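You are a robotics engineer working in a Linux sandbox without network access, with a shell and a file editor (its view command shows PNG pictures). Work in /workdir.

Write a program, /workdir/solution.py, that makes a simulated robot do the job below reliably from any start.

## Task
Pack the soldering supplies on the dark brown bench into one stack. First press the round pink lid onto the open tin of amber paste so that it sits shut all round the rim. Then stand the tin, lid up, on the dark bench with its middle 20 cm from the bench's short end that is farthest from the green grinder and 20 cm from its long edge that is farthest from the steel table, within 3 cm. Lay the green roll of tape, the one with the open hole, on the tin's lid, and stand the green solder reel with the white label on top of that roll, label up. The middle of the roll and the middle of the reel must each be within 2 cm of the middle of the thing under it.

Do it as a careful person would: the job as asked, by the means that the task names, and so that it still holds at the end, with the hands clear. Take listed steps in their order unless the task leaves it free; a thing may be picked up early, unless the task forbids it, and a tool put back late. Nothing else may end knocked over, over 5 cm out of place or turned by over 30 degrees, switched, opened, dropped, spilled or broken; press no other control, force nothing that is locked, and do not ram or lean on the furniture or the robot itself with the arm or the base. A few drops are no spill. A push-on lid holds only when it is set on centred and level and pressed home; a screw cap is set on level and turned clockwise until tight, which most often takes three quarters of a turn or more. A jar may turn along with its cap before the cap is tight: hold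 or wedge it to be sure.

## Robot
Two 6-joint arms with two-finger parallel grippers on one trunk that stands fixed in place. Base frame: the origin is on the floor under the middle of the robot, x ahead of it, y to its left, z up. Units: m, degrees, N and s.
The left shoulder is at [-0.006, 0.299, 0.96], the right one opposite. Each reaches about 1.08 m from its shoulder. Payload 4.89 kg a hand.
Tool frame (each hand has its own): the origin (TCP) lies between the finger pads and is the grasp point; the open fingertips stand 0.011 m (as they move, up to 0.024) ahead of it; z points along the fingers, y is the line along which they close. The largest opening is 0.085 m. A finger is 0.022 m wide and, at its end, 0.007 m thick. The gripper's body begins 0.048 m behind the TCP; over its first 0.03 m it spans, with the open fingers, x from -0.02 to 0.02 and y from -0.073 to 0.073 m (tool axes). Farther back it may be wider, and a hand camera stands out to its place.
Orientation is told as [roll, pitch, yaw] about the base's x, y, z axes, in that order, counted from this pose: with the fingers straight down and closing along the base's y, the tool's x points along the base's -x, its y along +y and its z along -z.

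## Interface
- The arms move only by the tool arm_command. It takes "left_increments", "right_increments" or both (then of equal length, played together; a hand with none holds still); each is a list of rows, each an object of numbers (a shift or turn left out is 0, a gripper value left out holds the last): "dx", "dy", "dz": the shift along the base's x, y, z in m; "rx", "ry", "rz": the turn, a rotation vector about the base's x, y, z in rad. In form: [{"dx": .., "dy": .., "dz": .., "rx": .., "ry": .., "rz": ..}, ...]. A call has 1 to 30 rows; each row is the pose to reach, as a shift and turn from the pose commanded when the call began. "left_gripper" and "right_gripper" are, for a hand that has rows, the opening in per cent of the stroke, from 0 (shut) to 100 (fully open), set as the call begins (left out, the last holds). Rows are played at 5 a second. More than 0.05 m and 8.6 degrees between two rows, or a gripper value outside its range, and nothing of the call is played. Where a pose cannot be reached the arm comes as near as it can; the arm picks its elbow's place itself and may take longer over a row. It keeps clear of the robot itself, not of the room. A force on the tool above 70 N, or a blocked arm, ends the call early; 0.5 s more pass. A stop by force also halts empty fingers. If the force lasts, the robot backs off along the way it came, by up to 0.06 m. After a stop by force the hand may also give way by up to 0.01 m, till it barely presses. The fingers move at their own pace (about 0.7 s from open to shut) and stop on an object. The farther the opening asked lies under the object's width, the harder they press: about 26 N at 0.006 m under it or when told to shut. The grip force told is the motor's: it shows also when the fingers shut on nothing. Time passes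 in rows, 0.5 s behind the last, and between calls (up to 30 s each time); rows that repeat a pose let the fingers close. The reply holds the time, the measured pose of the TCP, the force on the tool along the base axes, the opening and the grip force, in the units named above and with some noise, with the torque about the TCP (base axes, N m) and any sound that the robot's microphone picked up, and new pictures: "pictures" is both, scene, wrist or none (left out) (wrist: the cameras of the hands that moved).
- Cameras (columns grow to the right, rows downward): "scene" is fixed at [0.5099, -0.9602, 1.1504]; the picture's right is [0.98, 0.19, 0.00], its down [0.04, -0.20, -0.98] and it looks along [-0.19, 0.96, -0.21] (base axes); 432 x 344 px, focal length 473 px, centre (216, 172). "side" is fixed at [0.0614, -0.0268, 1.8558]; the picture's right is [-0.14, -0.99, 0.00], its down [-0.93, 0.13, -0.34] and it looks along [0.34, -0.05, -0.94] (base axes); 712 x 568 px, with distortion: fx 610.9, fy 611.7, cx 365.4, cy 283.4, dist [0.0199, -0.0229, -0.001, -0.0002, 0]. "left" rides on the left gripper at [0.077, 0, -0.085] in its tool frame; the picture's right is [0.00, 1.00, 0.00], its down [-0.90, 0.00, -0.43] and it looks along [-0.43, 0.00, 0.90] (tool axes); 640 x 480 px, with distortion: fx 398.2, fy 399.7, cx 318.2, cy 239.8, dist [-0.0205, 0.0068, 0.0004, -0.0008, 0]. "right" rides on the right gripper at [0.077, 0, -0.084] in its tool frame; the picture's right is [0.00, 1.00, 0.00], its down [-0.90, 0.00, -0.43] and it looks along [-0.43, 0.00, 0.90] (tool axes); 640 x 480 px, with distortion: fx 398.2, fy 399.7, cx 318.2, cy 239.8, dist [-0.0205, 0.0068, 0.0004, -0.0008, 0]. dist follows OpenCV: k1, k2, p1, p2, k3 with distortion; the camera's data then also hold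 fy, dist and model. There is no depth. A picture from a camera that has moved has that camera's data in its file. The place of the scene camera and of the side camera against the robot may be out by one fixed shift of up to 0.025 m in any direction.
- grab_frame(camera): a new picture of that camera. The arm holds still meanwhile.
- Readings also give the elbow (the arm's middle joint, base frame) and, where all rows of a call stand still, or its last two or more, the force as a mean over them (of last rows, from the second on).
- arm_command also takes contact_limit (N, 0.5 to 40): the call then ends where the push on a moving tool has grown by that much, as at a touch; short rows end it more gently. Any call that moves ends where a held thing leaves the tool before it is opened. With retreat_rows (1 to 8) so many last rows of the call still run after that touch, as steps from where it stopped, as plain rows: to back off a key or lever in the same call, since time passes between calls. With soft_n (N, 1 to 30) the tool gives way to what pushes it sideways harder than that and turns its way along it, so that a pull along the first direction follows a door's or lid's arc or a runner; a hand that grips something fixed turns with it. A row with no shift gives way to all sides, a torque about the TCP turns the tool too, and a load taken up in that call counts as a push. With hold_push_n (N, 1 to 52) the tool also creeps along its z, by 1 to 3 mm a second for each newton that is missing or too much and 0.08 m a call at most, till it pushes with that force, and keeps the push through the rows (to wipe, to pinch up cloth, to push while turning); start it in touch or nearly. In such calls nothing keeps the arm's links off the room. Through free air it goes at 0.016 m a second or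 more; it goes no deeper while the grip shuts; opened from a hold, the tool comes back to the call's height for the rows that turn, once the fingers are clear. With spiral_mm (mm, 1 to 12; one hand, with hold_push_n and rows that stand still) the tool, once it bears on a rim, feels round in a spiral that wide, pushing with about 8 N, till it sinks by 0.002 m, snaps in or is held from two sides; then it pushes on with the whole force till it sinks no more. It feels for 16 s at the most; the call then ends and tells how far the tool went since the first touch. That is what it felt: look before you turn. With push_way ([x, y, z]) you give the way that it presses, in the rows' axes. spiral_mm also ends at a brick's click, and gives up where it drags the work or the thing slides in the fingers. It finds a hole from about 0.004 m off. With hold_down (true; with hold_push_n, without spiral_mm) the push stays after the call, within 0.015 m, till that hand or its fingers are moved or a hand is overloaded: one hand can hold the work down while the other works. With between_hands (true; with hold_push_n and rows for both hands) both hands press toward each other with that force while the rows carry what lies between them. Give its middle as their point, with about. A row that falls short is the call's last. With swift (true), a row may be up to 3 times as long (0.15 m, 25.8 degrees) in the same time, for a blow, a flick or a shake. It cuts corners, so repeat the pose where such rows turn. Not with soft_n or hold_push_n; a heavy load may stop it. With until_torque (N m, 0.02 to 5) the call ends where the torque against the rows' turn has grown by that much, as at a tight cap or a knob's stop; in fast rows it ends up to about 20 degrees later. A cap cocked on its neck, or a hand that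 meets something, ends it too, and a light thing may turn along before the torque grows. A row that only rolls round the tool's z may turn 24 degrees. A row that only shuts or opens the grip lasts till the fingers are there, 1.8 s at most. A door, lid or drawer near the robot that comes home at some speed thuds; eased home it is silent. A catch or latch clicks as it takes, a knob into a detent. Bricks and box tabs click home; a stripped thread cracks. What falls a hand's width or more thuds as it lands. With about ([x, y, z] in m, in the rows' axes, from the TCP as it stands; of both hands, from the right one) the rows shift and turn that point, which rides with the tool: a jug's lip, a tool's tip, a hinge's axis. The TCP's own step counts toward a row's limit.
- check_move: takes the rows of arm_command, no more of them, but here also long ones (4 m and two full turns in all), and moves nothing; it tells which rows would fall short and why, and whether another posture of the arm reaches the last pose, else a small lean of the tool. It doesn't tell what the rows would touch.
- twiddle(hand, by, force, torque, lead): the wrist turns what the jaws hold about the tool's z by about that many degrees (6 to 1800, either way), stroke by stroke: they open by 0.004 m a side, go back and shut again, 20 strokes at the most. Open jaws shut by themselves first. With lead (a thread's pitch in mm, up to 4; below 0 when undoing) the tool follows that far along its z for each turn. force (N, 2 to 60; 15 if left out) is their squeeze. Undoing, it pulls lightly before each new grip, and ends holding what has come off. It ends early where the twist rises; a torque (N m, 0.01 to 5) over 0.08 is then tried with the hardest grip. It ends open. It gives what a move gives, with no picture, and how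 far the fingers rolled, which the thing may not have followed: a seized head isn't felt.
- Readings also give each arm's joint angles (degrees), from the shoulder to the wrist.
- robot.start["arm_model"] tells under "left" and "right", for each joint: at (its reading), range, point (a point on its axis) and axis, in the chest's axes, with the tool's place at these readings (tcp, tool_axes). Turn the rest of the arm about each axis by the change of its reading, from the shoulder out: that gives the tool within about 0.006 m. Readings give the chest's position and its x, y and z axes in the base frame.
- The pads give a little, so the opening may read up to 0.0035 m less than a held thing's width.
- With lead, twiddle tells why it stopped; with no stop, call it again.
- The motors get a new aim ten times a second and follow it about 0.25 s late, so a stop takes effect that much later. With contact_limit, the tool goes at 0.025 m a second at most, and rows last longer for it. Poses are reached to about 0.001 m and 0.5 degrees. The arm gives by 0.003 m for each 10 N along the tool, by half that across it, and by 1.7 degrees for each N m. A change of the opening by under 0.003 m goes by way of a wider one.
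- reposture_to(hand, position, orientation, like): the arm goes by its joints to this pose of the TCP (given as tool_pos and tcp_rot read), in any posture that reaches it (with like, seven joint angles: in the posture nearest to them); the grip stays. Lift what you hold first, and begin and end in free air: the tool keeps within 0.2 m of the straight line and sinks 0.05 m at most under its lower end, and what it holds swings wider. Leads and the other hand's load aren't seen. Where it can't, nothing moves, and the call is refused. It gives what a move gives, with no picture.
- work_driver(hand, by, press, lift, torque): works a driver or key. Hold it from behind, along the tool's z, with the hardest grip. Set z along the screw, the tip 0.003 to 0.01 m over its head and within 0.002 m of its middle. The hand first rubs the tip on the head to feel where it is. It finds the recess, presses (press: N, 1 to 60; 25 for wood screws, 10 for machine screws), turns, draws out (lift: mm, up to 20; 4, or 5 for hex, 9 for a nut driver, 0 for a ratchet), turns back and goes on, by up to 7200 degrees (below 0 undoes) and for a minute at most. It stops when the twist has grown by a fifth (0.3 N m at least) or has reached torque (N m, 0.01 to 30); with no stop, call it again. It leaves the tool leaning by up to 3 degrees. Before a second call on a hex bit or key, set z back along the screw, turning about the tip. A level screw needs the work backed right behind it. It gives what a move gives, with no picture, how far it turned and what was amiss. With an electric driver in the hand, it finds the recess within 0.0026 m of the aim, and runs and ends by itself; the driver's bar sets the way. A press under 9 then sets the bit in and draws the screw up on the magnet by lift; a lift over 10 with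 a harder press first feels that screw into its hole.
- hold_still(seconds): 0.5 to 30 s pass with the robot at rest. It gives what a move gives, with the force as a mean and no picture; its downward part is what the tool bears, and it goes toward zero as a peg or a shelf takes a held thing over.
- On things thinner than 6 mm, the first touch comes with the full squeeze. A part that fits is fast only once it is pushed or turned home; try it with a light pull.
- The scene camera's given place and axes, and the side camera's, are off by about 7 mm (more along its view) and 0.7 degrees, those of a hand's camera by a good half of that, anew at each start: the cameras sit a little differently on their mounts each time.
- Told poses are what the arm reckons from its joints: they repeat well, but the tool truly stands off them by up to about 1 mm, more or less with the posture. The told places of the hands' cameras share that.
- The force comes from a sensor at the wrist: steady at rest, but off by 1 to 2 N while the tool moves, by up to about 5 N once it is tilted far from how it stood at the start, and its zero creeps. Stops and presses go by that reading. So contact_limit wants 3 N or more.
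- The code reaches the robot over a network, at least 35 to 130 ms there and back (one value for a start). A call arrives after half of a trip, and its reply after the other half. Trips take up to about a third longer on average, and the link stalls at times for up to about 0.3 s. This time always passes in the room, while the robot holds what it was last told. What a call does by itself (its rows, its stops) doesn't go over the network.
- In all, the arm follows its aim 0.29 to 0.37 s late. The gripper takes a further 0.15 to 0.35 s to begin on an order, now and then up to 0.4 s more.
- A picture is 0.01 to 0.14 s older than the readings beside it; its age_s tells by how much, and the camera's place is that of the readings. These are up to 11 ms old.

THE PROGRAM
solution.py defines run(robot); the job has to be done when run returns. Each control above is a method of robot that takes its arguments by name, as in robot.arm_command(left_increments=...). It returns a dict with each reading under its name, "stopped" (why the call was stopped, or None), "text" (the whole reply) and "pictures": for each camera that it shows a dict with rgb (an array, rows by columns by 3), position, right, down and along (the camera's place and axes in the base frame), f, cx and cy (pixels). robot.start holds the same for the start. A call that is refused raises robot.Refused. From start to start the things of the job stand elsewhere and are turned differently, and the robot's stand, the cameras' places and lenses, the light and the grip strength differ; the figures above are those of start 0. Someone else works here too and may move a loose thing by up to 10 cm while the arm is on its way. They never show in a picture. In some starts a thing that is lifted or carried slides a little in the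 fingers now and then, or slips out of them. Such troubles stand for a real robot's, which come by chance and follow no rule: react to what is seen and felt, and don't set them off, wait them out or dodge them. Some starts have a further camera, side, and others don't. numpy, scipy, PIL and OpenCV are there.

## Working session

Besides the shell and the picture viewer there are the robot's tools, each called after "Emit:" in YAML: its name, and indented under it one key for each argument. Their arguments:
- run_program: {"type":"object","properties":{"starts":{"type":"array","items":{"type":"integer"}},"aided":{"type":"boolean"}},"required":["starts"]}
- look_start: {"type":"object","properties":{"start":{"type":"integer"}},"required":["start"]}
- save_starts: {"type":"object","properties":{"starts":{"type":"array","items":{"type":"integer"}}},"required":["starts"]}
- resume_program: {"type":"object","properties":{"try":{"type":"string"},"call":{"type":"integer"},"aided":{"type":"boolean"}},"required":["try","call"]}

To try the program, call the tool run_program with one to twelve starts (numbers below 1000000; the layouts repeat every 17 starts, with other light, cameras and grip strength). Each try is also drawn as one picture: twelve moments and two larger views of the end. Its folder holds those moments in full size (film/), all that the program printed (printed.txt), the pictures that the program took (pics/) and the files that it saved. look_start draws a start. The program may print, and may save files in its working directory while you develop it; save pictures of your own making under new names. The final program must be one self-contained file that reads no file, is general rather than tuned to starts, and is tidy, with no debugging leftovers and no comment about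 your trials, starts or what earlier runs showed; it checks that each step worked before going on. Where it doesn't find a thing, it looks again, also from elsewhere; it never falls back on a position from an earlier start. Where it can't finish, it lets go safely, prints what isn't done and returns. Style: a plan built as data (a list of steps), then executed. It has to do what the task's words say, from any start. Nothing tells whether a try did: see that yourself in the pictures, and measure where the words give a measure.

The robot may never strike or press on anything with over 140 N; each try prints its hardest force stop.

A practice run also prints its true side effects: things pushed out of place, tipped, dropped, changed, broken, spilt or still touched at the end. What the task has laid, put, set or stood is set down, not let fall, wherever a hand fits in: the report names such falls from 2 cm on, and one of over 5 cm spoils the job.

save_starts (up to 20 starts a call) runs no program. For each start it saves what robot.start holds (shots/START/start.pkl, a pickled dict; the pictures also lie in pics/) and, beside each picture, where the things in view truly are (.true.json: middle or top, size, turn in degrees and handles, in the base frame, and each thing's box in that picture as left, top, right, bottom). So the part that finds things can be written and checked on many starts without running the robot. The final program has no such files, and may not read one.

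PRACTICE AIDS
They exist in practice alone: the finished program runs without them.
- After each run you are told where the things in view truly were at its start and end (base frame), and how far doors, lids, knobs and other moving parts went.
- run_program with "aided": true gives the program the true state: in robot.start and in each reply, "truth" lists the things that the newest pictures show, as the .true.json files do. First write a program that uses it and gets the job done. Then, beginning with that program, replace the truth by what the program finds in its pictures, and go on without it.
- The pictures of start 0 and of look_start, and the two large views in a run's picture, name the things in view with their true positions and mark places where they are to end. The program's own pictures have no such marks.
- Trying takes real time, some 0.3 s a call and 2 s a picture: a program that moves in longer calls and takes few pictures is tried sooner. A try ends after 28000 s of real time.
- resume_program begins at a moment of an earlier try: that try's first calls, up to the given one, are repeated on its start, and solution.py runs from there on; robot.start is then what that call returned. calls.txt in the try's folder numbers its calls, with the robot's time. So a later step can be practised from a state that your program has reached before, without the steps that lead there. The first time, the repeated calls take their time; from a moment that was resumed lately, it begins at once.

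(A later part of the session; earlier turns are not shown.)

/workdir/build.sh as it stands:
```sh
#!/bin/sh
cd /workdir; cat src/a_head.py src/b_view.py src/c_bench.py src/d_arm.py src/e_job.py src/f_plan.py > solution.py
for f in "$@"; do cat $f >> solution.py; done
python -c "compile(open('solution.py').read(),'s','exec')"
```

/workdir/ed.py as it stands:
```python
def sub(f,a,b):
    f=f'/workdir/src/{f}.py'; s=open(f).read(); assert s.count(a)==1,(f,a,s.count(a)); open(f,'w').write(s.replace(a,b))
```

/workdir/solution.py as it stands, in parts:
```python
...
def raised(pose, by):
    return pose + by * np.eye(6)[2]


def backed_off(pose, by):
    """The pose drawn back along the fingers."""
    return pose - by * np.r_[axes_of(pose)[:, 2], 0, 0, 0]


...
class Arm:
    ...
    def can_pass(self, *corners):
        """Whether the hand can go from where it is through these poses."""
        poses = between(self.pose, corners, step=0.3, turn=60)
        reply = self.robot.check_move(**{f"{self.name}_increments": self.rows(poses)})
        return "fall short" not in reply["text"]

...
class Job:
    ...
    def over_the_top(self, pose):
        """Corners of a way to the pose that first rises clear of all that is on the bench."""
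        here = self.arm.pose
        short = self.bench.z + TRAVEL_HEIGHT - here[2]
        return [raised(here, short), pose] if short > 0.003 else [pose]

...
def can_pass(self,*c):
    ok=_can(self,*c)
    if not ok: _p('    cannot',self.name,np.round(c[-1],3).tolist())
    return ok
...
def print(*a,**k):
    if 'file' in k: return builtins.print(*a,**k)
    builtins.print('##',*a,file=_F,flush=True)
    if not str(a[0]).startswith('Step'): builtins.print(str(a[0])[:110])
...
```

View /workdir/runs/020_start12/film.png

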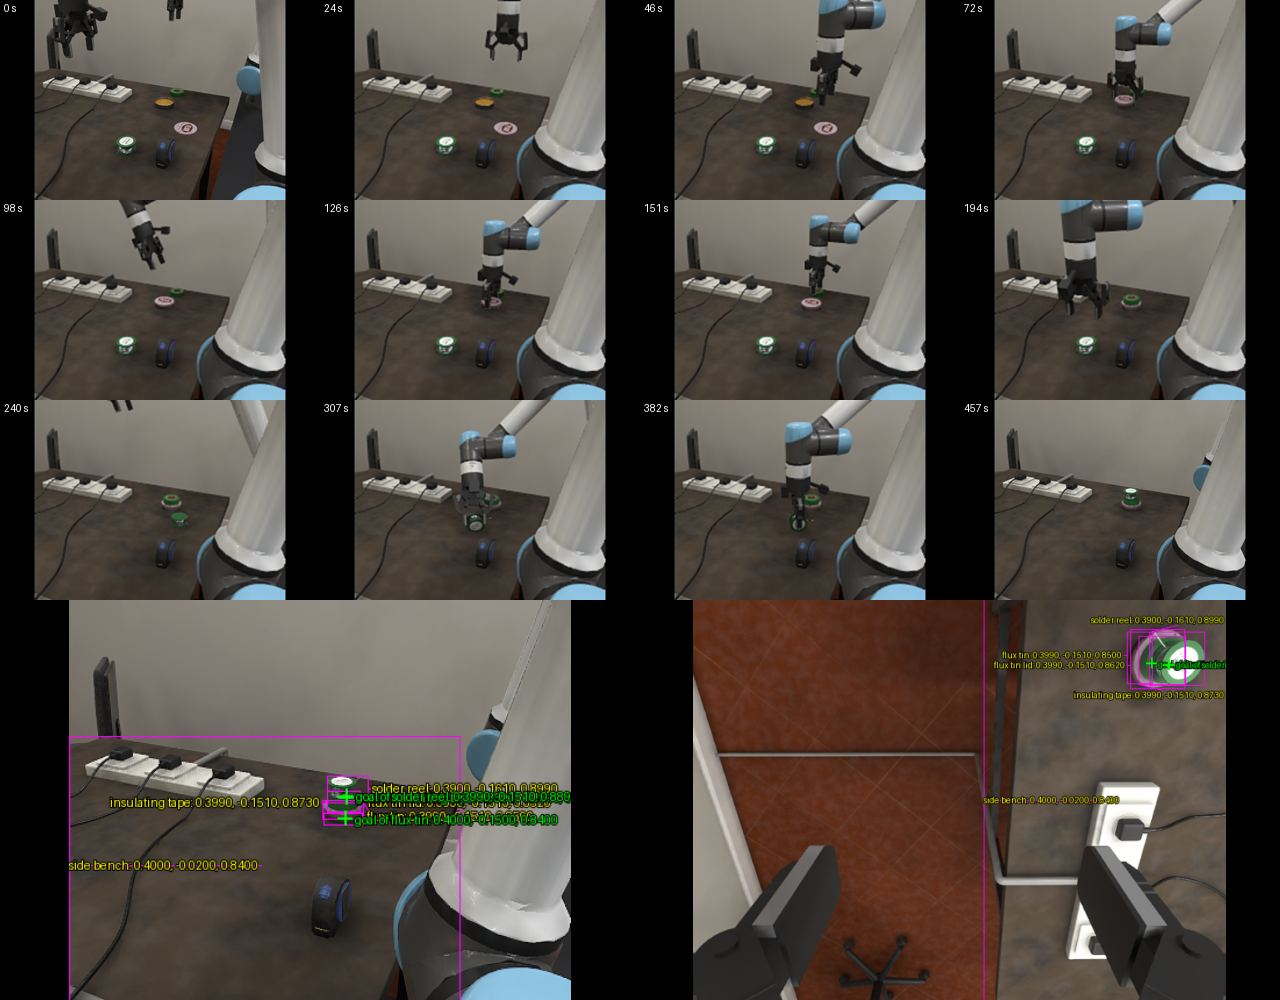

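```bash
cd /workdir && python - <<'E'
from ed import sub
sub('e_job','''        """The first of the poses to which the hand can come down from above."""
        for pose in poses:
            if self.arm.can_pass(*self.over_the_top(raised(pose, 0.1)), pose):
''','''        """The first of the poses to which the hand can come down, and from which it can return."""
        for pose in poses:
            if self.arm.can_pass(*self.over_the_top(raised(pose, 0.1)), pose, backed_off(pose, 0.1)):
''')
E
./build.sh; awk 'length>100{print FILENAME": "FNR": "length}' solution.py; python -m pyflakes solution.py 2>&1 | head; python - <<'E'
import re,ast
s=open('/workdir/solution.py').read(); t=ast.parse(s)
names=[n.name for n in ast.walk(t) if isinstance(n,(ast.FunctionDef,ast.ClassDef))]+[x.id for n in t.body if isinstance(n,ast.Assign) for x in n.targets if isinstance(x,ast.Name)]
print([n for n in names if len(re.findall(r'\b'+n+r'\b',s))<2])
E
grep -n -i -E 'start [0-9]|trial|debug|earlier run|truth|open\(' solution.py; sed -n '/a reel that fell over/,/the steps and their checks/p' solution.py
```

```text
solution.py: 638: 101
python3.13: No module named pyflakes
[]
    # ------------------------------------------------------------ a reel that fell over

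    def right_reel(self):
        """If the reel is missed because it fell over, give it a turn toward standing."""
        def patch():
            view = self.view.without(replace(TAPE, radius=0.035), self.places[TAPE])
            return view.green_patch(self.bench.z + 0.035)

        if not self.places[TAPE]:
            return
        seen = next(filter(None, (patch() for _ in self.sweep())), None)
        if not seen or not self.take_arm_for(seen[0]):
            return
        for _ in range(2):
            found = self.look_down_on(seen[0])
            if found is None or REEL in found or not (seen := patch()):
                return
        xy, width, axis = seen
        self.places[REEL] = None
        self.bench.clutter[map_distance(xy) < 0.045] = False
        if width > 0.048:
            # From its head it goes onto its side, with the loose end upward.
            foot = at_height(xy, self.bench.z)
            wire = self.view.wire_direction(Disc(foot + 0.006 * UP, UP))
            self.places[REEL] = Disc(foot + REEL.height * UP, UP)
            self.wire = np.zeros(2) if wire is None else wire
            room = self.room_by_yaw(REEL, foot) + 0.03 * heading(YAWS) @ self.wire
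            self.turn_over(UPTURNED_REEL, xy, self.best_yaws(room), 40, (0, -35))
        else:
            # From its side it is leant so far that it sinks onto its foot.
            yaw = axis % 180 - 90
            label_side = self.label_direction(xy, axis) @ heading(yaw + 90)
            self.turn_over(LYING_REEL, xy, [yaw], 0, (45 * round(label_side), 0))

    def label_direction(self, xy, axis):
        """The way in which the label of the lying reel faces, from a slanting look at one end."""
        yaw = (axis + 90) % 180 - 90
        face = at_height(xy - heading(yaw) * REEL.height / 2, self.bench.z + 0.038)
        if not self.travel([pose_with(face, CAMERA + 0.22 * CAMERA_AIM, yaw, -10)]):
            raise Setback("the hand cannot get a view of the reel's end")
        points = face + np.linspace(-0.01, 0.01)[:, None] * at_height(heading(yaw + 90), 0)
        colours, _ = self.arm.view(self.bench.z).colours(points[None])
        return heading(yaw) if colours["green"].mean() > 0.7 else -heading(yaw)

    def turn_over(self, kind, xy, yaws, pitch, end_lean):
        """Grip the reel with that pitch, and set it down on the bare bench with another lean."""
        arm, disc = self.arm, Disc(at_height(xy, self.bench.z + kind.height), UP)
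        grip = self.first_in_reach(np.r_[disc.top + kind.grip * UP, 0, pitch, yaw] for yaw in yaws)
        place = at_height(self.free_place(REEL, xy, margin=0.1), grip[2] + 0.03)
        end = self.first_in_reach(np.r_[place, end_lean, yaw]
                                  for yaw in self.best_yaws(-abs(YAWS - grip[5])))
        arm.set_opening(2 * kind.radius + 0.022)
        arm.go(*self.over_the_top(raised(grip, 0.1)), raised(grip, 0.06))
        try:
            self.straddle(kind, grip[2])
            self.places[REEL] = None
            self.take_hold(kind, disc)
            self.haul(*self.route(np.r_[place, grip[3:5], end[5]]), end)
            self.touch_down(self.bench.z + kind.height)
        finally:
            self.let_go()
            self.places[REEL] = self.places.pop(kind, None)

    # ------------------------------------------------------------ the steps and their checks
```

```bash
cd /workdir && python - <<'E'
from ed import sub
sub('e_job','''            if self.arm.can_pass(*self.over_the_top(raised(pose, 0.1)), pose, backed_off(pose, 0.1)):
''','''            way_in = self.over_the_top(raised(pose, 0.1))
            if self.arm.can_pass(*way_in, pose, backed_off(pose, 0.1)):
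''')
E
./build.sh; awk 'length>100{print FILENAME": "FNR": "length}' solution.py; md5sum solution.py; wc -l solution.py; mkdir -p old/src_v4; cp src/* old/src_v4/; cp solution.py old/solution_v4_clean.py; cat judge.py | head -30
```

```text
838b5c159eb719651310b5419b7844c5  solution.py
1256 solution.py
import sys,re,numpy as np
```

Emit:
run_program:
  starts: [110,114,115,116,117,118,119,120,121,122,123,124]

```text
start 110: the program ran to its end; ended at 309 s after 259 calls; force stops 0; side effects: none; picture: runs/021_start110/film.png
truly, at the start (base frame, m): flux tin middle [0.391, -0.144, 0.85], turned 9.0 degrees; side bench top [0.4, -0.07, 0.84], turned 90.0 degrees; insulating tape middle [0.292, -0.22, 0.849], turned -31.0 degrees; flux tin lid middle [0.3, -0.071, 0.842], turned 90.0 degrees; solder reel middle [0.448, 0.031, 0.856], turned 90.0 degrees; tape measure middle [0.3, 0.109, 0.873], turned 90.0 degrees; power supply cord middle [0.587, 0.177, 0.852]; power supply plug middle [0.67, -0.2, 0.88], turned -180.0 degrees; soldering station plug middle [0.81, -0.2, 0.88], turned 180.0 degrees
truly, at the end (base frame, m): flux tin middle [0.4, -0.199, 0.85], turned 89.0 degrees; side bench top [0.4, -0.07, 0.84], turned 90.0 degrees; insulating tape middle [0.4, -0.2, 0.873], turned 89.0 degrees; flux tin lid middle [0.4, -0.199, 0.862], turned -75.0 degrees; solder reel middle [0.393, -0.209, 0.899], turned -125.0 degrees
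Step: press the lid onto the tin
Step: stand the tin on its spot
Step: lay the tape on the lid
Setback: the fingers met something on the way down to the tape
Step: lay the tape on the lid
Step: stand the reel on the tape
Setback: the reel slipped out of the fingers
Step: stand the reel on the tape
The stack is done.

start 114: the program ran to its end; ended at 249 s after 225 calls; force stops 0; side effects: none; picture: runs/021_start114/film.png
truly, at the start (base frame, m): flux tin middle [0.429, -0.154, 0.85], turned 166.0 degrees; side bench top [0.4, -0.02, 0.84], turned 90.0 degrees; insulating tape middle [0.42, -0.279, 0.849], turned -101.0 degrees; flux tin lid middle [0.3, -0.025, 0.842], turned 90.0 degrees; solder reel middle [0.422, 0.172, 0.856], turned 90.0 degrees; power supply cord middle [0.587, 0.227, 0.852]; soldering station cord middle [0.802, 0.378, 0.854]; power supply plug middle [0.67, -0.15, 0.88], turned -180.0 degrees; soldering station plug middle [0.81, -0.15, 0.88], turned 180.0 degrees; tape measure middle [0.3, 0.155, 0.873], turned 90.0 degrees; grinder cord middle [0.98, 0.006, 0.857]; cap of the green capped pen middle [0.962, 0.427, 1.0], turned 11.0 degrees
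truly, at the end (base frame, m): flux tin middle [0.398, -0.151, 0.85], turned 166.0 degrees; side bench top [0.4, -0.02, 0.84], turned 90.0 degrees; insulating tape middle [0.398, -0.151, 0.873], turned -179.0 degrees; flux tin lid middle [0.398, -0.151, 0.862], turned -155.0 degrees; solder reel middle [0.387, -0.156, 0.899], turned -155.0 degrees
Step: press the lid onto the tin
Step: stand the tin on its spot
Step: lay the tape on the lid
Setback: the tape is not between the fingers
Step: lay the tape on the lid
Step: stand the reel on the tape
The stack is done.

start 115: the program ran to its end; ended at 258 s after 227 calls; force stops 0; side effects: none; picture: runs/021_start115/film.png
truly, at the start (base frame, m): flux tin middle [0.434, -0.172, 0.85], turned 95.0 degrees; side bench top [0.45, 0.03, 0.84], turned 90.0 degrees; insulating tape middle [0.544, -0.175, 0.849], turned -115.0 degrees; flux tin lid middle [0.35, 0.015, 0.842], turned 90.0 degrees; solder reel middle [0.436, 0.165, 0.856], turned 90.0 degrees; power supply cord middle [0.637, 0.277, 0.852]; tape measure middle [0.35, 0.195, 0.873], turned 90.0 degrees; power supply plug middle [0.72, -0.1, 0.88], turned -180.0 degrees; soldering station plug middle [0.86, -0.1, 0.88], turned 180.0 degrees
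truly, at the end (base frame, m): flux tin middle [0.449, -0.098, 0.85], turned -5.0 degrees; side bench top [0.45, 0.03, 0.84], turned 90.0 degrees; insulating tape middle [0.449, -0.098, 0.873], turned -144.0 degrees; flux tin lid middle [0.449, -0.098, 0.862], turned 35.0 degrees; solder reel middle [0.447, -0.11, 0.899], turned -95.0 degrees
Step: press the lid onto the tin
Step: stand the tin on its spot
Step: lay the tape on the lid
Step: stand the reel on the tape
Setback: the reel is not between the fingers
Step: stand the reel on the tape
The stack is done.

start 116: the program ran to its end; ended at 246 s after 209 calls; force stops 0; side effects: none; picture: runs/021_start116/film.png
truly, at the start (base frame, m): flux tin middle [0.646, -0.071, 0.85], turned 17.0 degrees; side bench top [0.6, 0.08, 0.84], turned 90.0 degrees; insulating tape middle [0.512, -0.172, 0.849], turned -137.0 degrees; flux tin lid middle [0.5, 0.044, 0.842], turned 90.0 degrees; solder reel middle [0.638, 0.183, 0.856], turned 90.0 degrees; tape measure middle [0.5, 0.224, 0.873], turned 90.0 degrees; power supply cord middle [0.787, 0.327, 0.852]
truly, at the end (base frame, m): flux tin middle [0.599, -0.049, 0.85], turned 7.0 degrees; side bench top [0.6, 0.08, 0.84], turned 90.0 degrees; insulating tape middle [0.599, -0.049, 0.873], turned 115.0 degrees; flux tin lid middle [0.599, -0.049, 0.862], turned -164.0 degrees; solder reel middle [0.592, -0.059, 0.899], turned -125.0 degrees
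Step: press the lid onto the tin
Step: stand the tin on its spot
Step: lay the tape on the lid
Step: stand the reel on the tape
The stack is done.

start 117: the program ran to its end; ended at 264 s after 229 calls; force stops 0; side effects: none; picture: runs/021_start117/film.png
truly, at the start (base frame, m): flux tin middle [0.459, 0.031, 0.85], turned 168.0 degrees; side bench top [0.45, 0.03, 0.84], turned 90.0 degrees; insulating tape middle [0.304, -0.143, 0.849], turned 42.0 degrees; flux tin lid middle [0.3, 0.18, 0.842], turned 90.0 degrees; solder reel middle [0.385, 0.148, 0.856], turned 90.0 degrees; power supply cord middle [0.637, 0.277, 0.852]; tape measure middle [0.3, 0.36, 0.873], turned 90.0 degrees; power supply plug middle [0.72, -0.1, 0.88], turned -180.0 degrees; soldering station plug middle [0.86, -0.1, 0.88], turned 180.0 degrees; soldering station cord middle [0.852, 0.428, 0.854]
truly, at the end (base frame, m): flux tin middle [0.45, -0.102, 0.85], turned -115.0 degrees; side bench top [0.45, 0.03, 0.84], turned 90.0 degrees; insulating tape middle [0.451, -0.102, 0.873], turned -76.0 degrees; flux tin lid middle [0.45, -0.102, 0.862], turned -96.0 degrees; solder reel middle [0.448, -0.113, 0.899], turned -103.0 degrees
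Step: press the lid onto the tin
Step: stand the tin on its spot
Step: lay the tape on the lid
Setback: the tape is not between the fingers
Step: lay the tape on the lid
Step: stand the reel on the tape
The stack is done.

start 118: the program ran to its end; ended at 240 s after 199 calls; force stops 0; side effects: none; picture: runs/021_start118/film.png
truly, at the start (base frame, m): flux tin middle [0.294, -0.139, 0.85], turned 167.0 degrees; side bench top [0.4, -0.02, 0.84], turned 90.0 degrees; insulating tape middle [0.453, 0.052, 0.849], turned -99.0 degrees; flux tin lid middle [0.3, 0.164, 0.842], turned 90.0 degrees; solder reel middle [0.404, 0.166, 0.856], turned 90.0 degrees; power supply cord middle [0.587, 0.227, 0.852]; power supply plug middle [0.67, -0.15, 0.88], turned -180.0 degrees; soldering station plug middle [0.81, -0.15, 0.88], turned 180.0 degrees; tape measure middle [0.3, 0.344, 0.873], turned 90.0 degrees; soldering station cord middle [0.802, 0.378, 0.854]
truly, at the end (base frame, m): flux tin middle [0.401, -0.149, 0.85], turned -73.0 degrees; side bench top [0.4, -0.02, 0.84], turned 90.0 degrees; insulating tape middle [0.401, -0.149, 0.873], turned -39.0 degrees; flux tin lid middle [0.401, -0.149, 0.862], turned -124.0 degrees; solder reel middle [0.396, -0.16, 0.899], turned -115.0 degrees
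Step: press the lid onto the tin
Step: stand the tin on its spot
Step: lay the tape on the lid
Step: stand the reel on the tape
The stack is done.

start 119: the program ran to its end; ended at 267 s after 231 calls; force stops 0; side effects: none; picture: runs/021_start119/film.png
truly, at the start (base frame, m): flux tin middle [0.423, -0.229, 0.85], turned 147.0 degrees; side bench top [0.4, -0.02, 0.84], turned 90.0 degrees; insulating tape middle [0.262, -0.266, 0.849], turned 57.0 degrees; flux tin lid middle [0.3, -0.03, 0.842], turned 90.0 degrees; solder reel middle [0.443, 0.195, 0.856], turned 90.0 degrees; tape measure middle [0.3, 0.15, 0.873], turned 90.0 degrees; power supply cord middle [0.587, 0.227, 0.852]; power supply plug middle [0.67, -0.15, 0.88], turned -180.0 degrees
truly, at the end (base frame, m): flux tin middle [0.401, -0.151, 0.85], turned 72.0 degrees; side bench top [0.4, -0.02, 0.84], turned 90.0 degrees; insulating tape middle [0.401, -0.15, 0.873], turned -63.0 degrees; flux tin lid middle [0.401, -0.151, 0.862], turned 104.0 degrees; solder reel middle [0.395, -0.16, 0.899], turned -121.0 degrees
Step: press the lid onto the tin
Step: stand the tin on its spot
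Step: lay the tape on the lid
Step: stand the reel on the tape
Setback: the reel is not between the fingers
Step: stand the reel on the tape
The stack is done.

start 120: the program ran to its end; ended at 224 s after 199 calls; force stops 0; side effects: none; picture: runs/021_start120/film.png
truly, at the start (base frame, m): flux tin middle [0.509, -0.321, 0.85], turned 73.0 degrees; side bench top [0.4, -0.07, 0.84], turned 90.0 degrees; insulating tape middle [0.382, -0.323, 0.849], turned 175.0 degrees; flux tin lid middle [0.3, -0.105, 0.842], turned 90.0 degrees; solder reel middle [0.468, 0.129, 0.856], turned 90.0 degrees; power supply cord middle [0.587, 0.177, 0.852]; power supply plug middle [0.67, -0.2, 0.88], turned -180.0 degrees; tape measure middle [0.3, 0.075, 0.873], turned 90.0 degrees; soldering station plug middle [0.81, -0.2, 0.88], turned -180.0 degrees; soldering station cord middle [0.802, 0.328, 0.854]
truly, at the end (base frame, m): flux tin middle [0.399, -0.198, 0.85], turned 38.0 degrees; side bench top [0.4, -0.07, 0.84], turned 90.0 degrees; insulating tape middle [0.399, -0.197, 0.873], turned 90.0 degrees; flux tin lid middle [0.399, -0.198, 0.862], turned 144.0 degrees; solder reel middle [0.391, -0.205, 0.899], turned -130.0 degrees
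Step: press the lid onto the tin
Step: stand the tin on its spot
Step: lay the tape on the lid
Step: stand the reel on the tape
The stack is done.

start 121: the program ran to its end; ended at 367 s after 313 calls; force stops 0; side effects: none; picture: runs/021_start121/film.png
truly, at the start (base frame, m): flux tin middle [0.568, -0.196, 0.85], turned -144.0 degrees; side bench top [0.45, -0.02, 0.84], turned 90.0 degrees; insulating tape middle [0.349, -0.071, 0.849], turned 166.0 degrees; flux tin lid middle [0.35, 0.037, 0.842], turned 90.0 degrees; solder reel middle [0.426, 0.092, 0.856], turned 90.0 degrees; power supply cord middle [0.637, 0.227, 0.852]; power supply plug middle [0.72, -0.15, 0.88], turned -180.0 degrees; soldering station plug middle [0.86, -0.15, 0.88], turned 180.0 degrees; soldering station cord middle [0.852, 0.378, 0.854]; tape measure middle [0.35, 0.217, 0.873], turned 90.0 degrees; grinder plug middle [1.0, -0.15, 0.88], turned -180.0 degrees
truly, at the end (base frame, m): flux tin middle [0.451, -0.148, 0.85], turned -154.0 degrees; side bench top [0.45, -0.02, 0.84], turned 90.0 degrees; insulating tape middle [0.451, -0.147, 0.873], turned 40.0 degrees; flux tin lid middle [0.451, -0.148, 0.862], turned -163.0 degrees; solder reel middle [0.447, -0.158, 0.899], turned -108.0 degrees
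Step: press the lid onto the tin
Setback: the lid slipped out of the fingers
Step: press the lid onto the tin
Setback: the lid slipped out of the fingers
Step: press the lid onto the tin
Step: stand the tin on its spot
Setback: the shut tin slipped out of the fingers
Step: stand the tin on its spot
Step: lay the tape on the lid
Setback: the tape is not between the fingers
Step: lay the tape on the lid
Step: stand the reel on the tape
The stack is done.

start 122: the program ran to its end; ended at 246 s after 200 calls; force stops 0; side effects: none; picture: runs/021_start122/film.png
truly, at the start (base frame, m): flux tin middle [0.399, 0.019, 0.85], turned 96.0 degrees; side bench top [0.4, -0.02, 0.84], turned 90.0 degrees; insulating tape middle [0.255, -0.031, 0.849], turned -14.0 degrees; flux tin lid middle [0.3, 0.087, 0.842], turned 90.0 degrees; solder reel middle [0.448, 0.208, 0.856], turned 90.0 degrees; power supply plug middle [0.67, -0.15, 0.88], turned -180.0 degrees; soldering station plug middle [0.81, -0.15, 0.88], turned 180.0 degrees; soldering station cord middle [0.802, 0.378, 0.854]; power supply cord middle [0.587, 0.227, 0.852]; cap of the green capped pen middle [0.962, 0.427, 1.0], turned 11.0 degrees; cap of the yellow capped pen middle [0.974, 0.427, 0.975], turned 22.0 degrees; cap of the blue pen middle [0.986, 0.427, 0.982], turned 23.0 degrees; clear sign lead middle [0.684, 0.671, 0.853]; cap of the white paint marker middle [1.003, 0.424, 1.006], turned 25.0 degrees; power supply middle [0.534, 0.685, 0.872], turned 90.0 degrees; cap of the black marker middle [1.012, 0.443, 0.986], turned 28.0 degrees
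truly, at the end (base frame, m): flux tin middle [0.401, -0.151, 0.85], turned 170.0 degrees; side bench top [0.4, -0.02, 0.84], turned 90.0 degrees; insulating tape middle [0.401, -0.151, 0.873], turned 106.0 degrees; flux tin lid middle [0.401, -0.151, 0.862], turned -75.0 degrees; solder reel middle [0.393, -0.16, 0.899], turned -125.0 degrees
Step: press the lid onto the tin
Step: stand the tin on its spot
Step: lay the tape on the lid
Step: stand the reel on the tape
The stack is done.

start 123: the program ran to its end; ended at 254 s after 228 calls; force stops 0; side effects: none; picture: runs/021_start123/film.png
truly, at the start (base frame, m): flux tin middle [0.38, -0.049, 0.85], turned 113.0 degrees; side bench top [0.4, -0.02, 0.84], turned 90.0 degrees; insulating tape middle [0.238, -0.185, 0.849], turned 157.0 degrees; flux tin lid middle [0.3, 0.095, 0.842], turned 90.0 degrees; solder reel middle [0.231, 0.196, 0.856], turned 90.0 degrees; power supply plug middle [0.67, -0.15, 0.88], turned -180.0 degrees; power supply cord middle [0.587, 0.227, 0.852]; soldering station plug middle [0.81, -0.15, 0.88], turned -180.0 degrees; tape measure middle [0.3, 0.275, 0.873], turned 90.0 degrees; soldering station cord middle [0.802, 0.378, 0.854]; grinder plug middle [0.95, -0.15, 0.88], turned -180.0 degrees
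truly, at the end (base frame, m): flux tin middle [0.4, -0.149, 0.85], turned -152.0 degrees; side bench top [0.4, -0.02, 0.84], turned 90.0 degrees; insulating tape middle [0.4, -0.149, 0.873], turned 37.0 degrees; flux tin lid middle [0.4, -0.149, 0.862], turned -65.0 degrees; solder reel middle [0.399, -0.162, 0.899], turned -95.0 degrees
Step: press the lid onto the tin
Step: stand the tin on its spot
Step: lay the tape on the lid
Step: stand the reel on the tape
The stack is done.

start 124: the program ran to its end; ended at 265 s after 230 calls; force stops 0; side effects: none; picture: runs/021_start124/film.png
truly, at the start (base frame, m): flux tin middle [0.435, 0.061, 0.85], turned 172.0 degrees; side bench top [0.4, -0.02, 0.84], turned 90.0 degrees; insulating tape middle [0.322, -0.048, 0.849], turned 77.0 degrees; flux tin lid middle [0.264, 0.13, 0.842], turned 90.0 degrees; solder reel middle [0.332, 0.08, 0.856], turned 90.0 degrees; power supply cord middle [0.587, 0.227, 0.852]; power supply plug middle [0.67, -0.15, 0.88], turned -180.0 degrees; soldering station cord middle [0.802, 0.378, 0.854]; tape measure middle [0.264, 0.31, 0.873], turned 90.0 degrees; soldering station plug middle [0.81, -0.15, 0.88], turned 180.0 degrees; clear sign lead middle [0.684, 0.671, 0.853]
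truly, at the end (base frame, m): flux tin middle [0.401, -0.152, 0.85], turned -123.0 degrees; side bench top [0.4, -0.02, 0.84], turned 90.0 degrees; insulating tape middle [0.401, -0.153, 0.873], turned -164.0 degrees; flux tin lid middle [0.401, -0.152, 0.862], turned -110.0 degrees; solder reel middle [0.4, -0.165, 0.899], turned -95.0 degrees
Step: press the lid onto the tin
Step: stand the tin on its spot
Step: lay the tape on the lid
Setback: the tape slipped out of the fingers
Step: lay the tape on the lid
Step: stand the reel on the tape
The stack is done.
```

View /workdir/runs/021_start121/film.png

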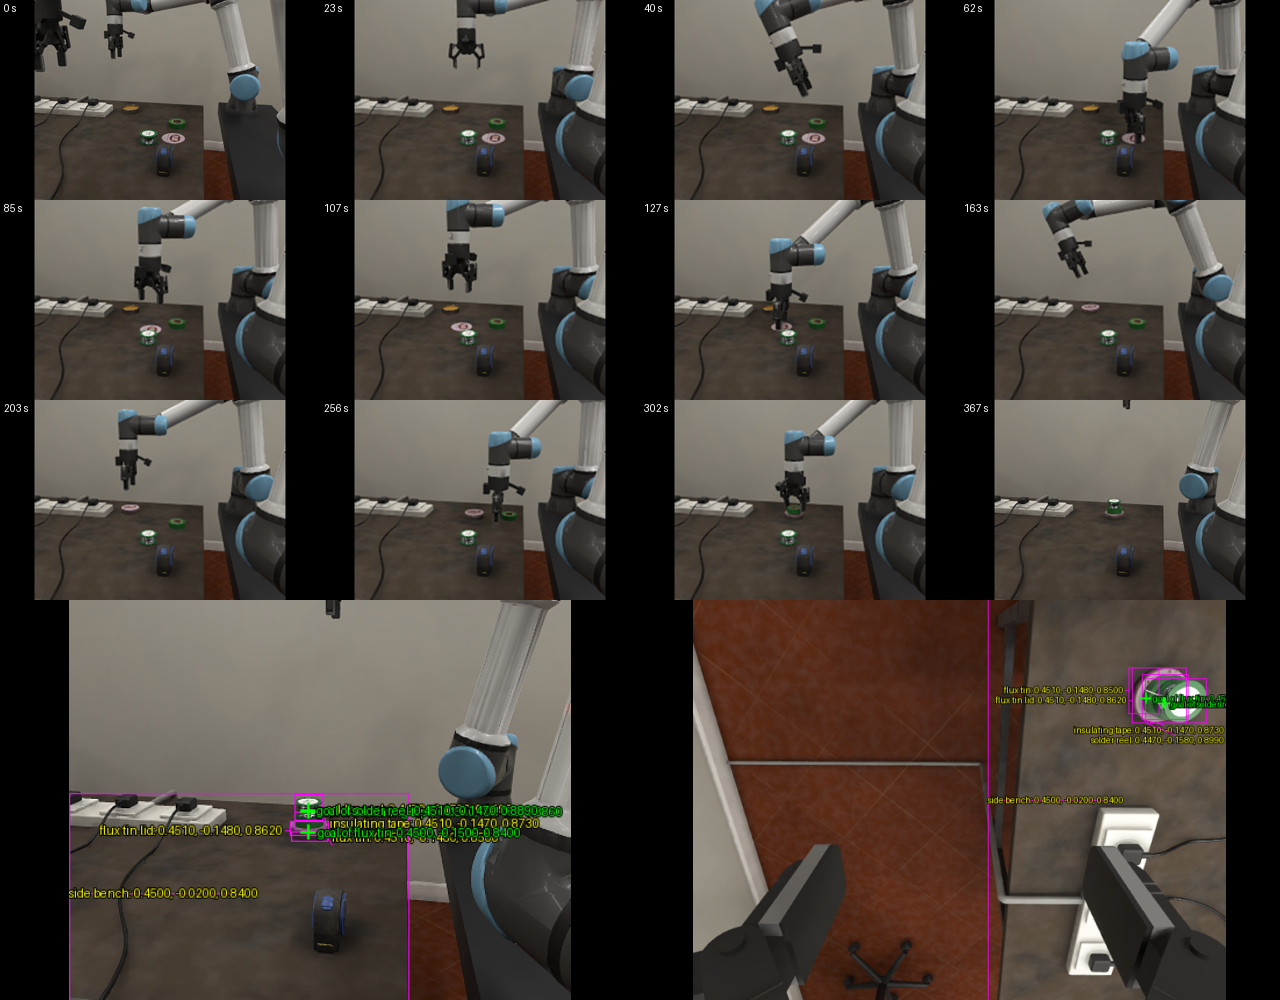

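Emit:
run_program:
  starts: [125,126,127,128,129,130,5017,20483,77120,314159,650001,912345]

```text
start 125: the program ran to its end; ended at 241 s after 204 calls; force stops 0; side effects: none; picture: runs/022_start125/film.png
truly, at the start (base frame, m): flux tin middle [0.551, -0.248, 0.85], turned 1.0 degrees; side bench top [0.45, -0.07, 0.84], turned 90.0 degrees; insulating tape middle [0.356, -0.276, 0.849], turned 14.0 degrees; flux tin lid middle [0.35, -0.091, 0.842], turned 90.0 degrees; solder reel middle [0.494, 0.071, 0.856], turned 90.0 degrees; power supply cord middle [0.637, 0.177, 0.852]; power supply plug middle [0.72, -0.2, 0.88], turned -180.0 degrees; tape measure middle [0.35, 0.089, 0.873], turned 90.0 degrees; soldering station plug middle [0.86, -0.2, 0.88], turned -180.0 degrees
truly, at the end (base frame, m): flux tin middle [0.45, -0.199, 0.85], turned -14.0 degrees; side bench top [0.45, -0.07, 0.84], turned 90.0 degrees; insulating tape middle [0.45, -0.198, 0.873], turned -106.0 degrees; flux tin lid middle [0.45, -0.199, 0.862], turned 164.0 degrees; solder reel middle [0.444, -0.208, 0.899], turned -124.0 degrees
Step: press the lid onto the tin
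Step: stand the tin on its spot
Step: lay the tape on the lid
Step: stand the reel on the tape
The stack is done.

start 126: the program ran to its end; ended at 265 s after 224 calls; force stops 0; side effects: none; picture: runs/022_start126/film.png
truly, at the start (base frame, m): flux tin middle [0.442, -0.14, 0.85], turned 46.0 degrees; side bench top [0.4, -0.02, 0.84], turned 90.0 degrees; insulating tape middle [0.453, -0.261, 0.849], turned 145.0 degrees; flux tin lid middle [0.3, 0.012, 0.842], turned 90.0 degrees; solder reel middle [0.307, -0.084, 0.856], turned 90.0 degrees; tape measure middle [0.3, 0.192, 0.873], turned 90.0 degrees; power supply cord middle [0.587, 0.227, 0.852]; power supply plug middle [0.67, -0.15, 0.88], turned -180.0 degrees; soldering station plug middle [0.81, -0.15, 0.88], turned -180.0 degrees
truly, at the end (base frame, m): flux tin middle [0.401, -0.151, 0.85], turned 46.0 degrees; side bench top [0.4, -0.02, 0.84], turned 90.0 degrees; insulating tape middle [0.401, -0.15, 0.873], turned 90.0 degrees; flux tin lid middle [0.401, -0.151, 0.862], turned 125.0 degrees; solder reel middle [0.408, -0.142, 0.899], turned 52.0 degrees
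Step: press the lid onto the tin
Step: stand the tin on its spot
Step: lay the tape on the lid
Step: stand the reel on the tape
Setback: the fingers met something on the way down to the reel
Step: stand the reel on the tape
The stack is done.

start 127: the program ran to its end; ended at 246 s after 203 calls; force stops 0; side effects: none; picture: runs/022_start127/film.png
truly, at the start (base frame, m): flux tin middle [0.391, -0.144, 0.85], turned 9.0 degrees; side bench top [0.4, -0.07, 0.84], turned 90.0 degrees; insulating tape middle [0.292, -0.22, 0.849], turned -31.0 degrees; flux tin lid middle [0.3, -0.071, 0.842], turned 90.0 degrees; solder reel middle [0.448, 0.031, 0.856], turned 90.0 degrees; tape measure middle [0.3, 0.109, 0.873], turned 90.0 degrees; power supply cord middle [0.587, 0.177, 0.852]; power supply plug middle [0.67, -0.2, 0.88], turned -180.0 degrees
truly, at the end (base frame, m): flux tin middle [0.399, -0.199, 0.85], turned 89.0 degrees; side bench top [0.4, -0.07, 0.84], turned 90.0 degrees; insulating tape middle [0.399, -0.199, 0.873], turned -151.0 degrees; flux tin lid middle [0.399, -0.199, 0.862], turned -100.0 degrees; solder reel middle [0.392, -0.21, 0.899], turned -125.0 degrees
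Step: press the lid onto the tin
Step: stand the tin on its spot
Step: lay the tape on the lid
Step: stand the reel on the tape
The stack is done.

start 128: the program ran to its end; ended at 232 s after 199 calls; force stops 0; side effects: none; picture: runs/022_start128/film.png
truly, at the start (base frame, m): flux tin middle [0.266, -0.118, 0.85], turned 62.0 degrees; side bench top [0.4, -0.02, 0.84], turned 90.0 degrees; insulating tape middle [0.473, -0.261, 0.849], turned 141.0 degrees; flux tin lid middle [0.3, -0.004, 0.842], turned 90.0 degrees; solder reel middle [0.368, 0.222, 0.856], turned 90.0 degrees; power supply cord middle [0.587, 0.227, 0.852]; tape measure middle [0.3, 0.176, 0.873], turned 90.0 degrees; power supply plug middle [0.67, -0.15, 0.88], turned -180.0 degrees; soldering station plug middle [0.81, -0.15, 0.88], turned -180.0 degrees
truly, at the end (base frame, m): flux tin middle [0.399, -0.149, 0.85], turned -178.0 degrees; side bench top [0.4, -0.02, 0.84], turned 90.0 degrees; insulating tape middle [0.4, -0.15, 0.873], turned 95.0 degrees; flux tin lid middle [0.399, -0.149, 0.862], turned -89.0 degrees; solder reel middle [0.394, -0.138, 0.899], turned 120.0 degrees
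Step: press the lid onto the tin
Step: stand the tin on its spot
Step: lay the tape on the lid
Step: stand the reel on the tape
The stack is done.

start 129: the program ran to its end; ended at 274 s after 226 calls; force stops 0; side effects: none; picture: runs/022_start129/film.png
truly, at the start (base frame, m): flux tin middle [0.343, 0.027, 0.85], turned 34.0 degrees; side bench top [0.4, 0.03, 0.84], turned 90.0 degrees; insulating tape middle [0.337, -0.204, 0.849], turned 173.0 degrees; flux tin lid middle [0.3, 0.146, 0.842], turned 90.0 degrees; solder reel middle [0.374, 0.289, 0.856], turned 90.0 degrees; power supply plug middle [0.67, -0.1, 0.88], turned -180.0 degrees; power supply cord middle [0.587, 0.277, 0.852]; soldering station plug middle [0.81, -0.1, 0.88], turned 180.0 degrees; soldering station cord middle [0.802, 0.428, 0.854]; tape measure middle [0.3, 0.326, 0.873], turned 90.0 degrees
truly, at the end (base frame, m): flux tin middle [0.404, -0.101, 0.85], turned 139.0 degrees; side bench top [0.4, 0.03, 0.84], turned 90.0 degrees; insulating tape middle [0.404, -0.101, 0.873], turned 59.0 degrees; flux tin lid middle [0.404, -0.101, 0.862], turned -60.0 degrees; solder reel middle [0.399, -0.112, 0.899], turned -111.0 degrees
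Step: press the lid onto the tin
Step: stand the tin on its spot
Step: lay the tape on the lid
Step: stand the reel on the tape
Setback: the reel is not between the fingers
Step: stand the reel on the tape
The stack is done.

start 130: the program ran to its end; ended at 322 s after 274 calls; force stops 0; side effects: none; picture: runs/022_start130/film.png
truly, at the start (base frame, m): flux tin middle [0.402, -0.325, 0.85], turned -38.0 degrees; side bench top [0.4, -0.07, 0.84], turned 90.0 degrees; insulating tape middle [0.24, -0.167, 0.849], turned -88.0 degrees; flux tin lid middle [0.3, -0.006, 0.842], turned 90.0 degrees; solder reel middle [0.464, 0.091, 0.856], turned 90.0 degrees; power supply cord middle [0.587, 0.177, 0.852]; tape measure middle [0.3, 0.174, 0.873], turned 90.0 degrees; power supply plug middle [0.67, -0.2, 0.88], turned -180.0 degrees
truly, at the end (base frame, m): flux tin middle [0.403, -0.328, 0.85], turned -38.0 degrees; side bench top [0.4, -0.07, 0.84], turned 90.0 degrees; insulating tape middle [0.24, -0.167, 0.849], turned -88.0 degrees; flux tin lid middle [0.403, -0.328, 0.862], turned 180.0 degrees; solder reel middle [0.464, 0.091, 0.856], turned 90.0 degrees
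Step: press the lid onto the tin
Setback: the lid does not lie level on the tin
Step: press the lid onto the tin
Setback: the fingers missed the lid
Step: press the lid onto the tin
Setback: the fingers missed the lid
Step: press the lid onto the tin
Setback: the fingers missed the lid
Step: press the lid onto the tin
Setback: the fingers missed the lid
Step: press the lid onto the tin
Setback: the fingers missed the lid
Step: press the lid onto the tin
Setback: the fingers missed the lid
Step: press the lid onto the tin
Setback: the fingers missed the lid
Step: press the lid onto the tin
Setback: the fingers missed the lid
Step: press the lid onto the tin
Setback: the fingers missed the lid
Not done: press the lid onto the tin
Not done: stand the tin on its spot
Not done: lay the tape on the lid
Not done: stand the reel on the tape

start 5017: the program ran to its end; ended at 239 s after 200 calls; force stops 0; side effects: none; picture: runs/022_start5017/film.png
truly, at the start (base frame, m): flux tin middle [0.568, -0.196, 0.85], turned -144.0 degrees; side bench top [0.45, -0.02, 0.84], turned 90.0 degrees; insulating tape middle [0.349, -0.071, 0.849], turned 166.0 degrees; flux tin lid middle [0.35, 0.037, 0.842], turned 90.0 degrees; solder reel middle [0.426, 0.092, 0.856], turned 90.0 degrees; power supply cord middle [0.637, 0.227, 0.852]; tape measure middle [0.35, 0.217, 0.873], turned 90.0 degrees; power supply plug middle [0.72, -0.15, 0.88], turned -180.0 degrees; soldering station plug middle [0.86, -0.15, 0.88], turned 180.0 degrees
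truly, at the end (base frame, m): flux tin middle [0.45, -0.15, 0.85], turned -155.0 degrees; side bench top [0.45, -0.02, 0.84], turned 90.0 degrees; insulating tape middle [0.451, -0.149, 0.873], turned -75.0 degrees; flux tin lid middle [0.45, -0.15, 0.862], turned 170.0 degrees; solder reel middle [0.447, -0.161, 0.899], turned -105.0 degrees
Step: press the lid onto the tin
Step: stand the tin on its spot
Step: lay the tape on the lid
Step: stand the reel on the tape
The stack is done.

start 20483: the program ran to its end; ended at 252 s after 203 calls; force stops 0; side effects: none; picture: runs/022_start20483/film.png
truly, at the start (base frame, m): flux tin middle [0.459, 0.031, 0.85], turned 168.0 degrees; side bench top [0.45, 0.03, 0.84], turned 90.0 degrees; insulating tape middle [0.304, -0.143, 0.849], turned 42.0 degrees; flux tin lid middle [0.3, 0.18, 0.842], turned 90.0 degrees; solder reel middle [0.385, 0.148, 0.856], turned 90.0 degrees; power supply cord middle [0.637, 0.277, 0.852]; soldering station cord middle [0.852, 0.428, 0.854]; power supply plug middle [0.72, -0.1, 0.88], turned -180.0 degrees; tape measure middle [0.3, 0.36, 0.873], turned 90.0 degrees; soldering station plug middle [0.86, -0.1, 0.88], turned 180.0 degrees; clear sign lead middle [0.734, 0.721, 0.853]
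truly, at the end (base frame, m): flux tin middle [0.451, -0.1, 0.85], turned -117.0 degrees; side bench top [0.45, 0.03, 0.84], turned 90.0 degrees; insulating tape middle [0.451, -0.099, 0.873], turned -78.0 degrees; flux tin lid middle [0.451, -0.1, 0.862], turned -80.0 degrees; solder reel middle [0.447, -0.111, 0.899], turned -103.0 degrees
Step: press the lid onto the tin
Step: stand the tin on its spot
Step: lay the tape on the lid
Step: stand the reel on the tape
The stack is done.

start 77120: the program ran to its end; ended at 251 s after 201 calls; force stops 0; side effects: none; picture: runs/022_start77120/film.png
truly, at the start (base frame, m): flux tin middle [0.391, -0.144, 0.85], turned 9.0 degrees; side bench top [0.4, -0.07, 0.84], turned 90.0 degrees; insulating tape middle [0.292, -0.22, 0.849], turned -31.0 degrees; flux tin lid middle [0.3, -0.071, 0.842], turned 90.0 degrees; solder reel middle [0.448, 0.031, 0.856], turned 90.0 degrees; tape measure middle [0.3, 0.109, 0.873], turned 90.0 degrees; power supply cord middle [0.587, 0.177, 0.852]; power supply plug middle [0.67, -0.2, 0.88], turned -180.0 degrees; soldering station plug middle [0.81, -0.2, 0.88], turned -180.0 degrees
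truly, at the end (base frame, m): flux tin middle [0.4, -0.199, 0.85], turned 89.0 degrees; side bench top [0.4, -0.07, 0.84], turned 90.0 degrees; insulating tape middle [0.4, -0.198, 0.873], turned -151.0 degrees; flux tin lid middle [0.4, -0.199, 0.862], turned -99.0 degrees; solder reel middle [0.392, -0.208, 0.899], turned -125.0 degrees
Step: press the lid onto the tin
Step: stand the tin on its spot
Step: lay the tape on the lid
Step: stand the reel on the tape
The stack is done.

start 314159: the program ran to its end; ended at 336 s after 288 calls; force stops 0; side effects: none; picture: runs/022_start314159/film.png
truly, at the start (base frame, m): flux tin middle [0.294, -0.139, 0.85], turned 167.0 degrees; side bench top [0.4, -0.02, 0.84], turned 90.0 degrees; insulating tape middle [0.453, 0.052, 0.849], turned -99.0 degrees; flux tin lid middle [0.3, 0.164, 0.842], turned 90.0 degrees; solder reel middle [0.404, 0.166, 0.856], turned 90.0 degrees; power supply cord middle [0.587, 0.227, 0.852]; power supply plug middle [0.67, -0.15, 0.88], turned -180.0 degrees; soldering station cord middle [0.802, 0.378, 0.854]; soldering station plug middle [0.81, -0.15, 0.88], turned 180.0 degrees; cap of the green capped pen middle [0.962, 0.427, 1.0], turned 11.0 degrees; tape measure middle [0.3, 0.344, 0.873], turned 90.0 degrees; clear sign lead middle [0.684, 0.671, 0.853]; power supply middle [0.534, 0.685, 0.872], turned 90.0 degrees; white pen cup top [0.982, 0.462, 0.854], turned 90.0 degrees
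truly, at the end (base frame, m): flux tin middle [0.402, -0.148, 0.85], turned -74.0 degrees; side bench top [0.4, -0.02, 0.84], turned 90.0 degrees; insulating tape middle [0.401, -0.15, 0.873], turned -40.0 degrees; flux tin lid middle [0.402, -0.148, 0.862], turned -99.0 degrees; solder reel middle [0.4, -0.161, 0.899], turned -97.0 degrees
Step: press the lid onto the tin
Step: stand the tin on its spot
Step: lay the tape on the lid
Step: stand the reel on the tape
Setback: the reel is not between the fingers
Step: stand the reel on the tape
Setback: the reel slipped out of the fingers
Step: stand the reel on the tape
Setback: the reel slipped out of the fingers
Step: stand the reel on the tape
The stack is done.

start 650001: the program ran to its end; ended at 238 s after 202 calls; force stops 0; side effects: none; picture: runs/022_start650001/film.png
truly, at the start (base frame, m): flux tin middle [0.551, -0.248, 0.85], turned 1.0 degrees; side bench top [0.45, -0.07, 0.84], turned 90.0 degrees; insulating tape middle [0.356, -0.276, 0.849], turned 14.0 degrees; flux tin lid middle [0.35, -0.091, 0.842], turned 90.0 degrees; solder reel middle [0.494, 0.071, 0.856], turned 90.0 degrees; power supply cord middle [0.637, 0.177, 0.852]; tape measure middle [0.35, 0.089, 0.873], turned 90.0 degrees; power supply plug middle [0.72, -0.2, 0.88], turned -180.0 degrees; soldering station plug middle [0.86, -0.2, 0.88], turned -180.0 degrees
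truly, at the end (base frame, m): flux tin middle [0.452, -0.199, 0.85], turned -19.0 degrees; side bench top [0.45, -0.07, 0.84], turned 90.0 degrees; insulating tape middle [0.452, -0.199, 0.873], turned -106.0 degrees; flux tin lid middle [0.452, -0.199, 0.862], turned 160.0 degrees; solder reel middle [0.444, -0.208, 0.899], turned -125.0 degrees
Step: press the lid onto the tin
Step: stand the tin on its spot
Step: lay the tape on the lid
Step: stand the reel on the tape
The stack is done.

start 912345: the program ran to its end; ended at 293 s after 253 calls; force stops 0; side effects: none; picture: runs/022_start912345/film.png
truly, at the start (base frame, m): flux tin middle [0.551, -0.248, 0.85], turned 1.0 degrees; side bench top [0.45, -0.07, 0.84], turned 90.0 degrees; insulating tape middle [0.356, -0.276, 0.849], turned 14.0 degrees; flux tin lid middle [0.35, -0.091, 0.842], turned 90.0 degrees; solder reel middle [0.494, 0.071, 0.856], turned 90.0 degrees; power supply cord middle [0.637, 0.177, 0.852]; tape measure middle [0.35, 0.089, 0.873], turned 90.0 degrees; power supply plug middle [0.72, -0.2, 0.88], turned -180.0 degrees; soldering station plug middle [0.86, -0.2, 0.88], turned -180.0 degrees
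truly, at the end (base frame, m): flux tin middle [0.449, -0.197, 0.85], turned -18.0 degrees; side bench top [0.45, -0.07, 0.84], turned 90.0 degrees; insulating tape middle [0.448, -0.196, 0.873], turned -106.0 degrees; flux tin lid middle [0.449, -0.197, 0.862], turned 172.0 degrees; solder reel middle [0.44, -0.205, 0.899], turned -139.0 degrees
Step: press the lid onto the tin
Step: stand the tin on its spot
Setback: the shut tin slipped out of the fingers
Step: stand the tin on its spot
Step: lay the tape on the lid
Step: stand the reel on the tape
Setback: the fingers met something on the way down to the reel
Step: stand the reel on the tape
The stack is done.
```

```bash
cd /workdir/runs/022_start130 && ls . pics | head -60; sed -n 40,100p calls.txt | cut -c1-230
```

```text
.:
calls.txt
film
film.png
pics
printed.txt
solution.py

pics:
000_left.json
000_left.png
000_right.json
000_right.png
000_scene.json
000_scene.png
000_side.json
000_side.png
005_right.json
005_right.png
010_right.json
010_right.png
018_right.json
018_right.png
023_right.json
023_right.png
031_right.json
031_right.png
034_right.json
034_right.png
038_right.json
038_right.png
041_right.json
041_right.png
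045_right.json
045_right.png
048_right.json
048_right.png
052_right.json
052_right.png
055_right.json
055_right.png
059_right.json
059_right.png
064_right.json
064_right.png
074_right.json
074_right.png
081_right.json
081_right.png
086_right.json
086_right.png
099_right.json
099_right.png
107_right.json
107_right.png
112_right.json
112_right.png
119_right.json
119_right.png
132_right.json
40 32.1 s grab_frame
41 32.3 s check_move
42 35.8 s arm_command
43 36.0 s grab_frame
44 36.2 s check_move
45 37.5 s arm_command
46 37.6 s grab_frame
47 38.0 s check_move
48 41.5 s arm_command
49 41.6 s grab_frame
50 42.6 s check_move
51 44.9 s arm_command
52 45.0 s grab_frame
53 48.0 s arm_command
54 48.4 s check_move
55 50.7 s arm_command
56 50.8 s grab_frame
57 52.7 s check_move
58 53.6 s arm_command
59 56.8 s arm_command
60 58.7 s arm_command
61 62.8 s arm_command
62 63.7 s arm_command
63 63.8 s grab_frame
64 66.0 s arm_command
65 67.6 s arm_command
66 68.5 s check_move
67 68.8 s check_move
68 73.7 s arm_command
69 73.8 s grab_frame
70 75.4 s check_move
71 77.6 s arm_command
72 78.8 s arm_command
73 78.9 s grab_frame
74 79.9 s arm_command
75 80.8 s arm_command
76 83.3 s arm_command
77 87.4 s arm_command
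78 89.7 s arm_command
79 91.2 s arm_command
80 92.5 s arm_command
81 92.6 s check_move
82 96.1 s arm_command
83 96.2 s grab_frame
84 97.8 s check_move
85 97.9 s check_move
86 98.0 s check_move
87 98.1 s check_move
88 98.2 s check_move
89 99.1 s arm_command
90 99.2 s grab_frame
91 102.3 s arm_command
92 102.7 s check_move
93 105.2 s arm_command
94 105.3 s grab_frame
95 107.0 s check_move
96 107.9 s arm_command
97 111.1 s arm_command
98 113.0 s arm_command
99 115.3 s arm_command
100 115.4 s grab_frame
```

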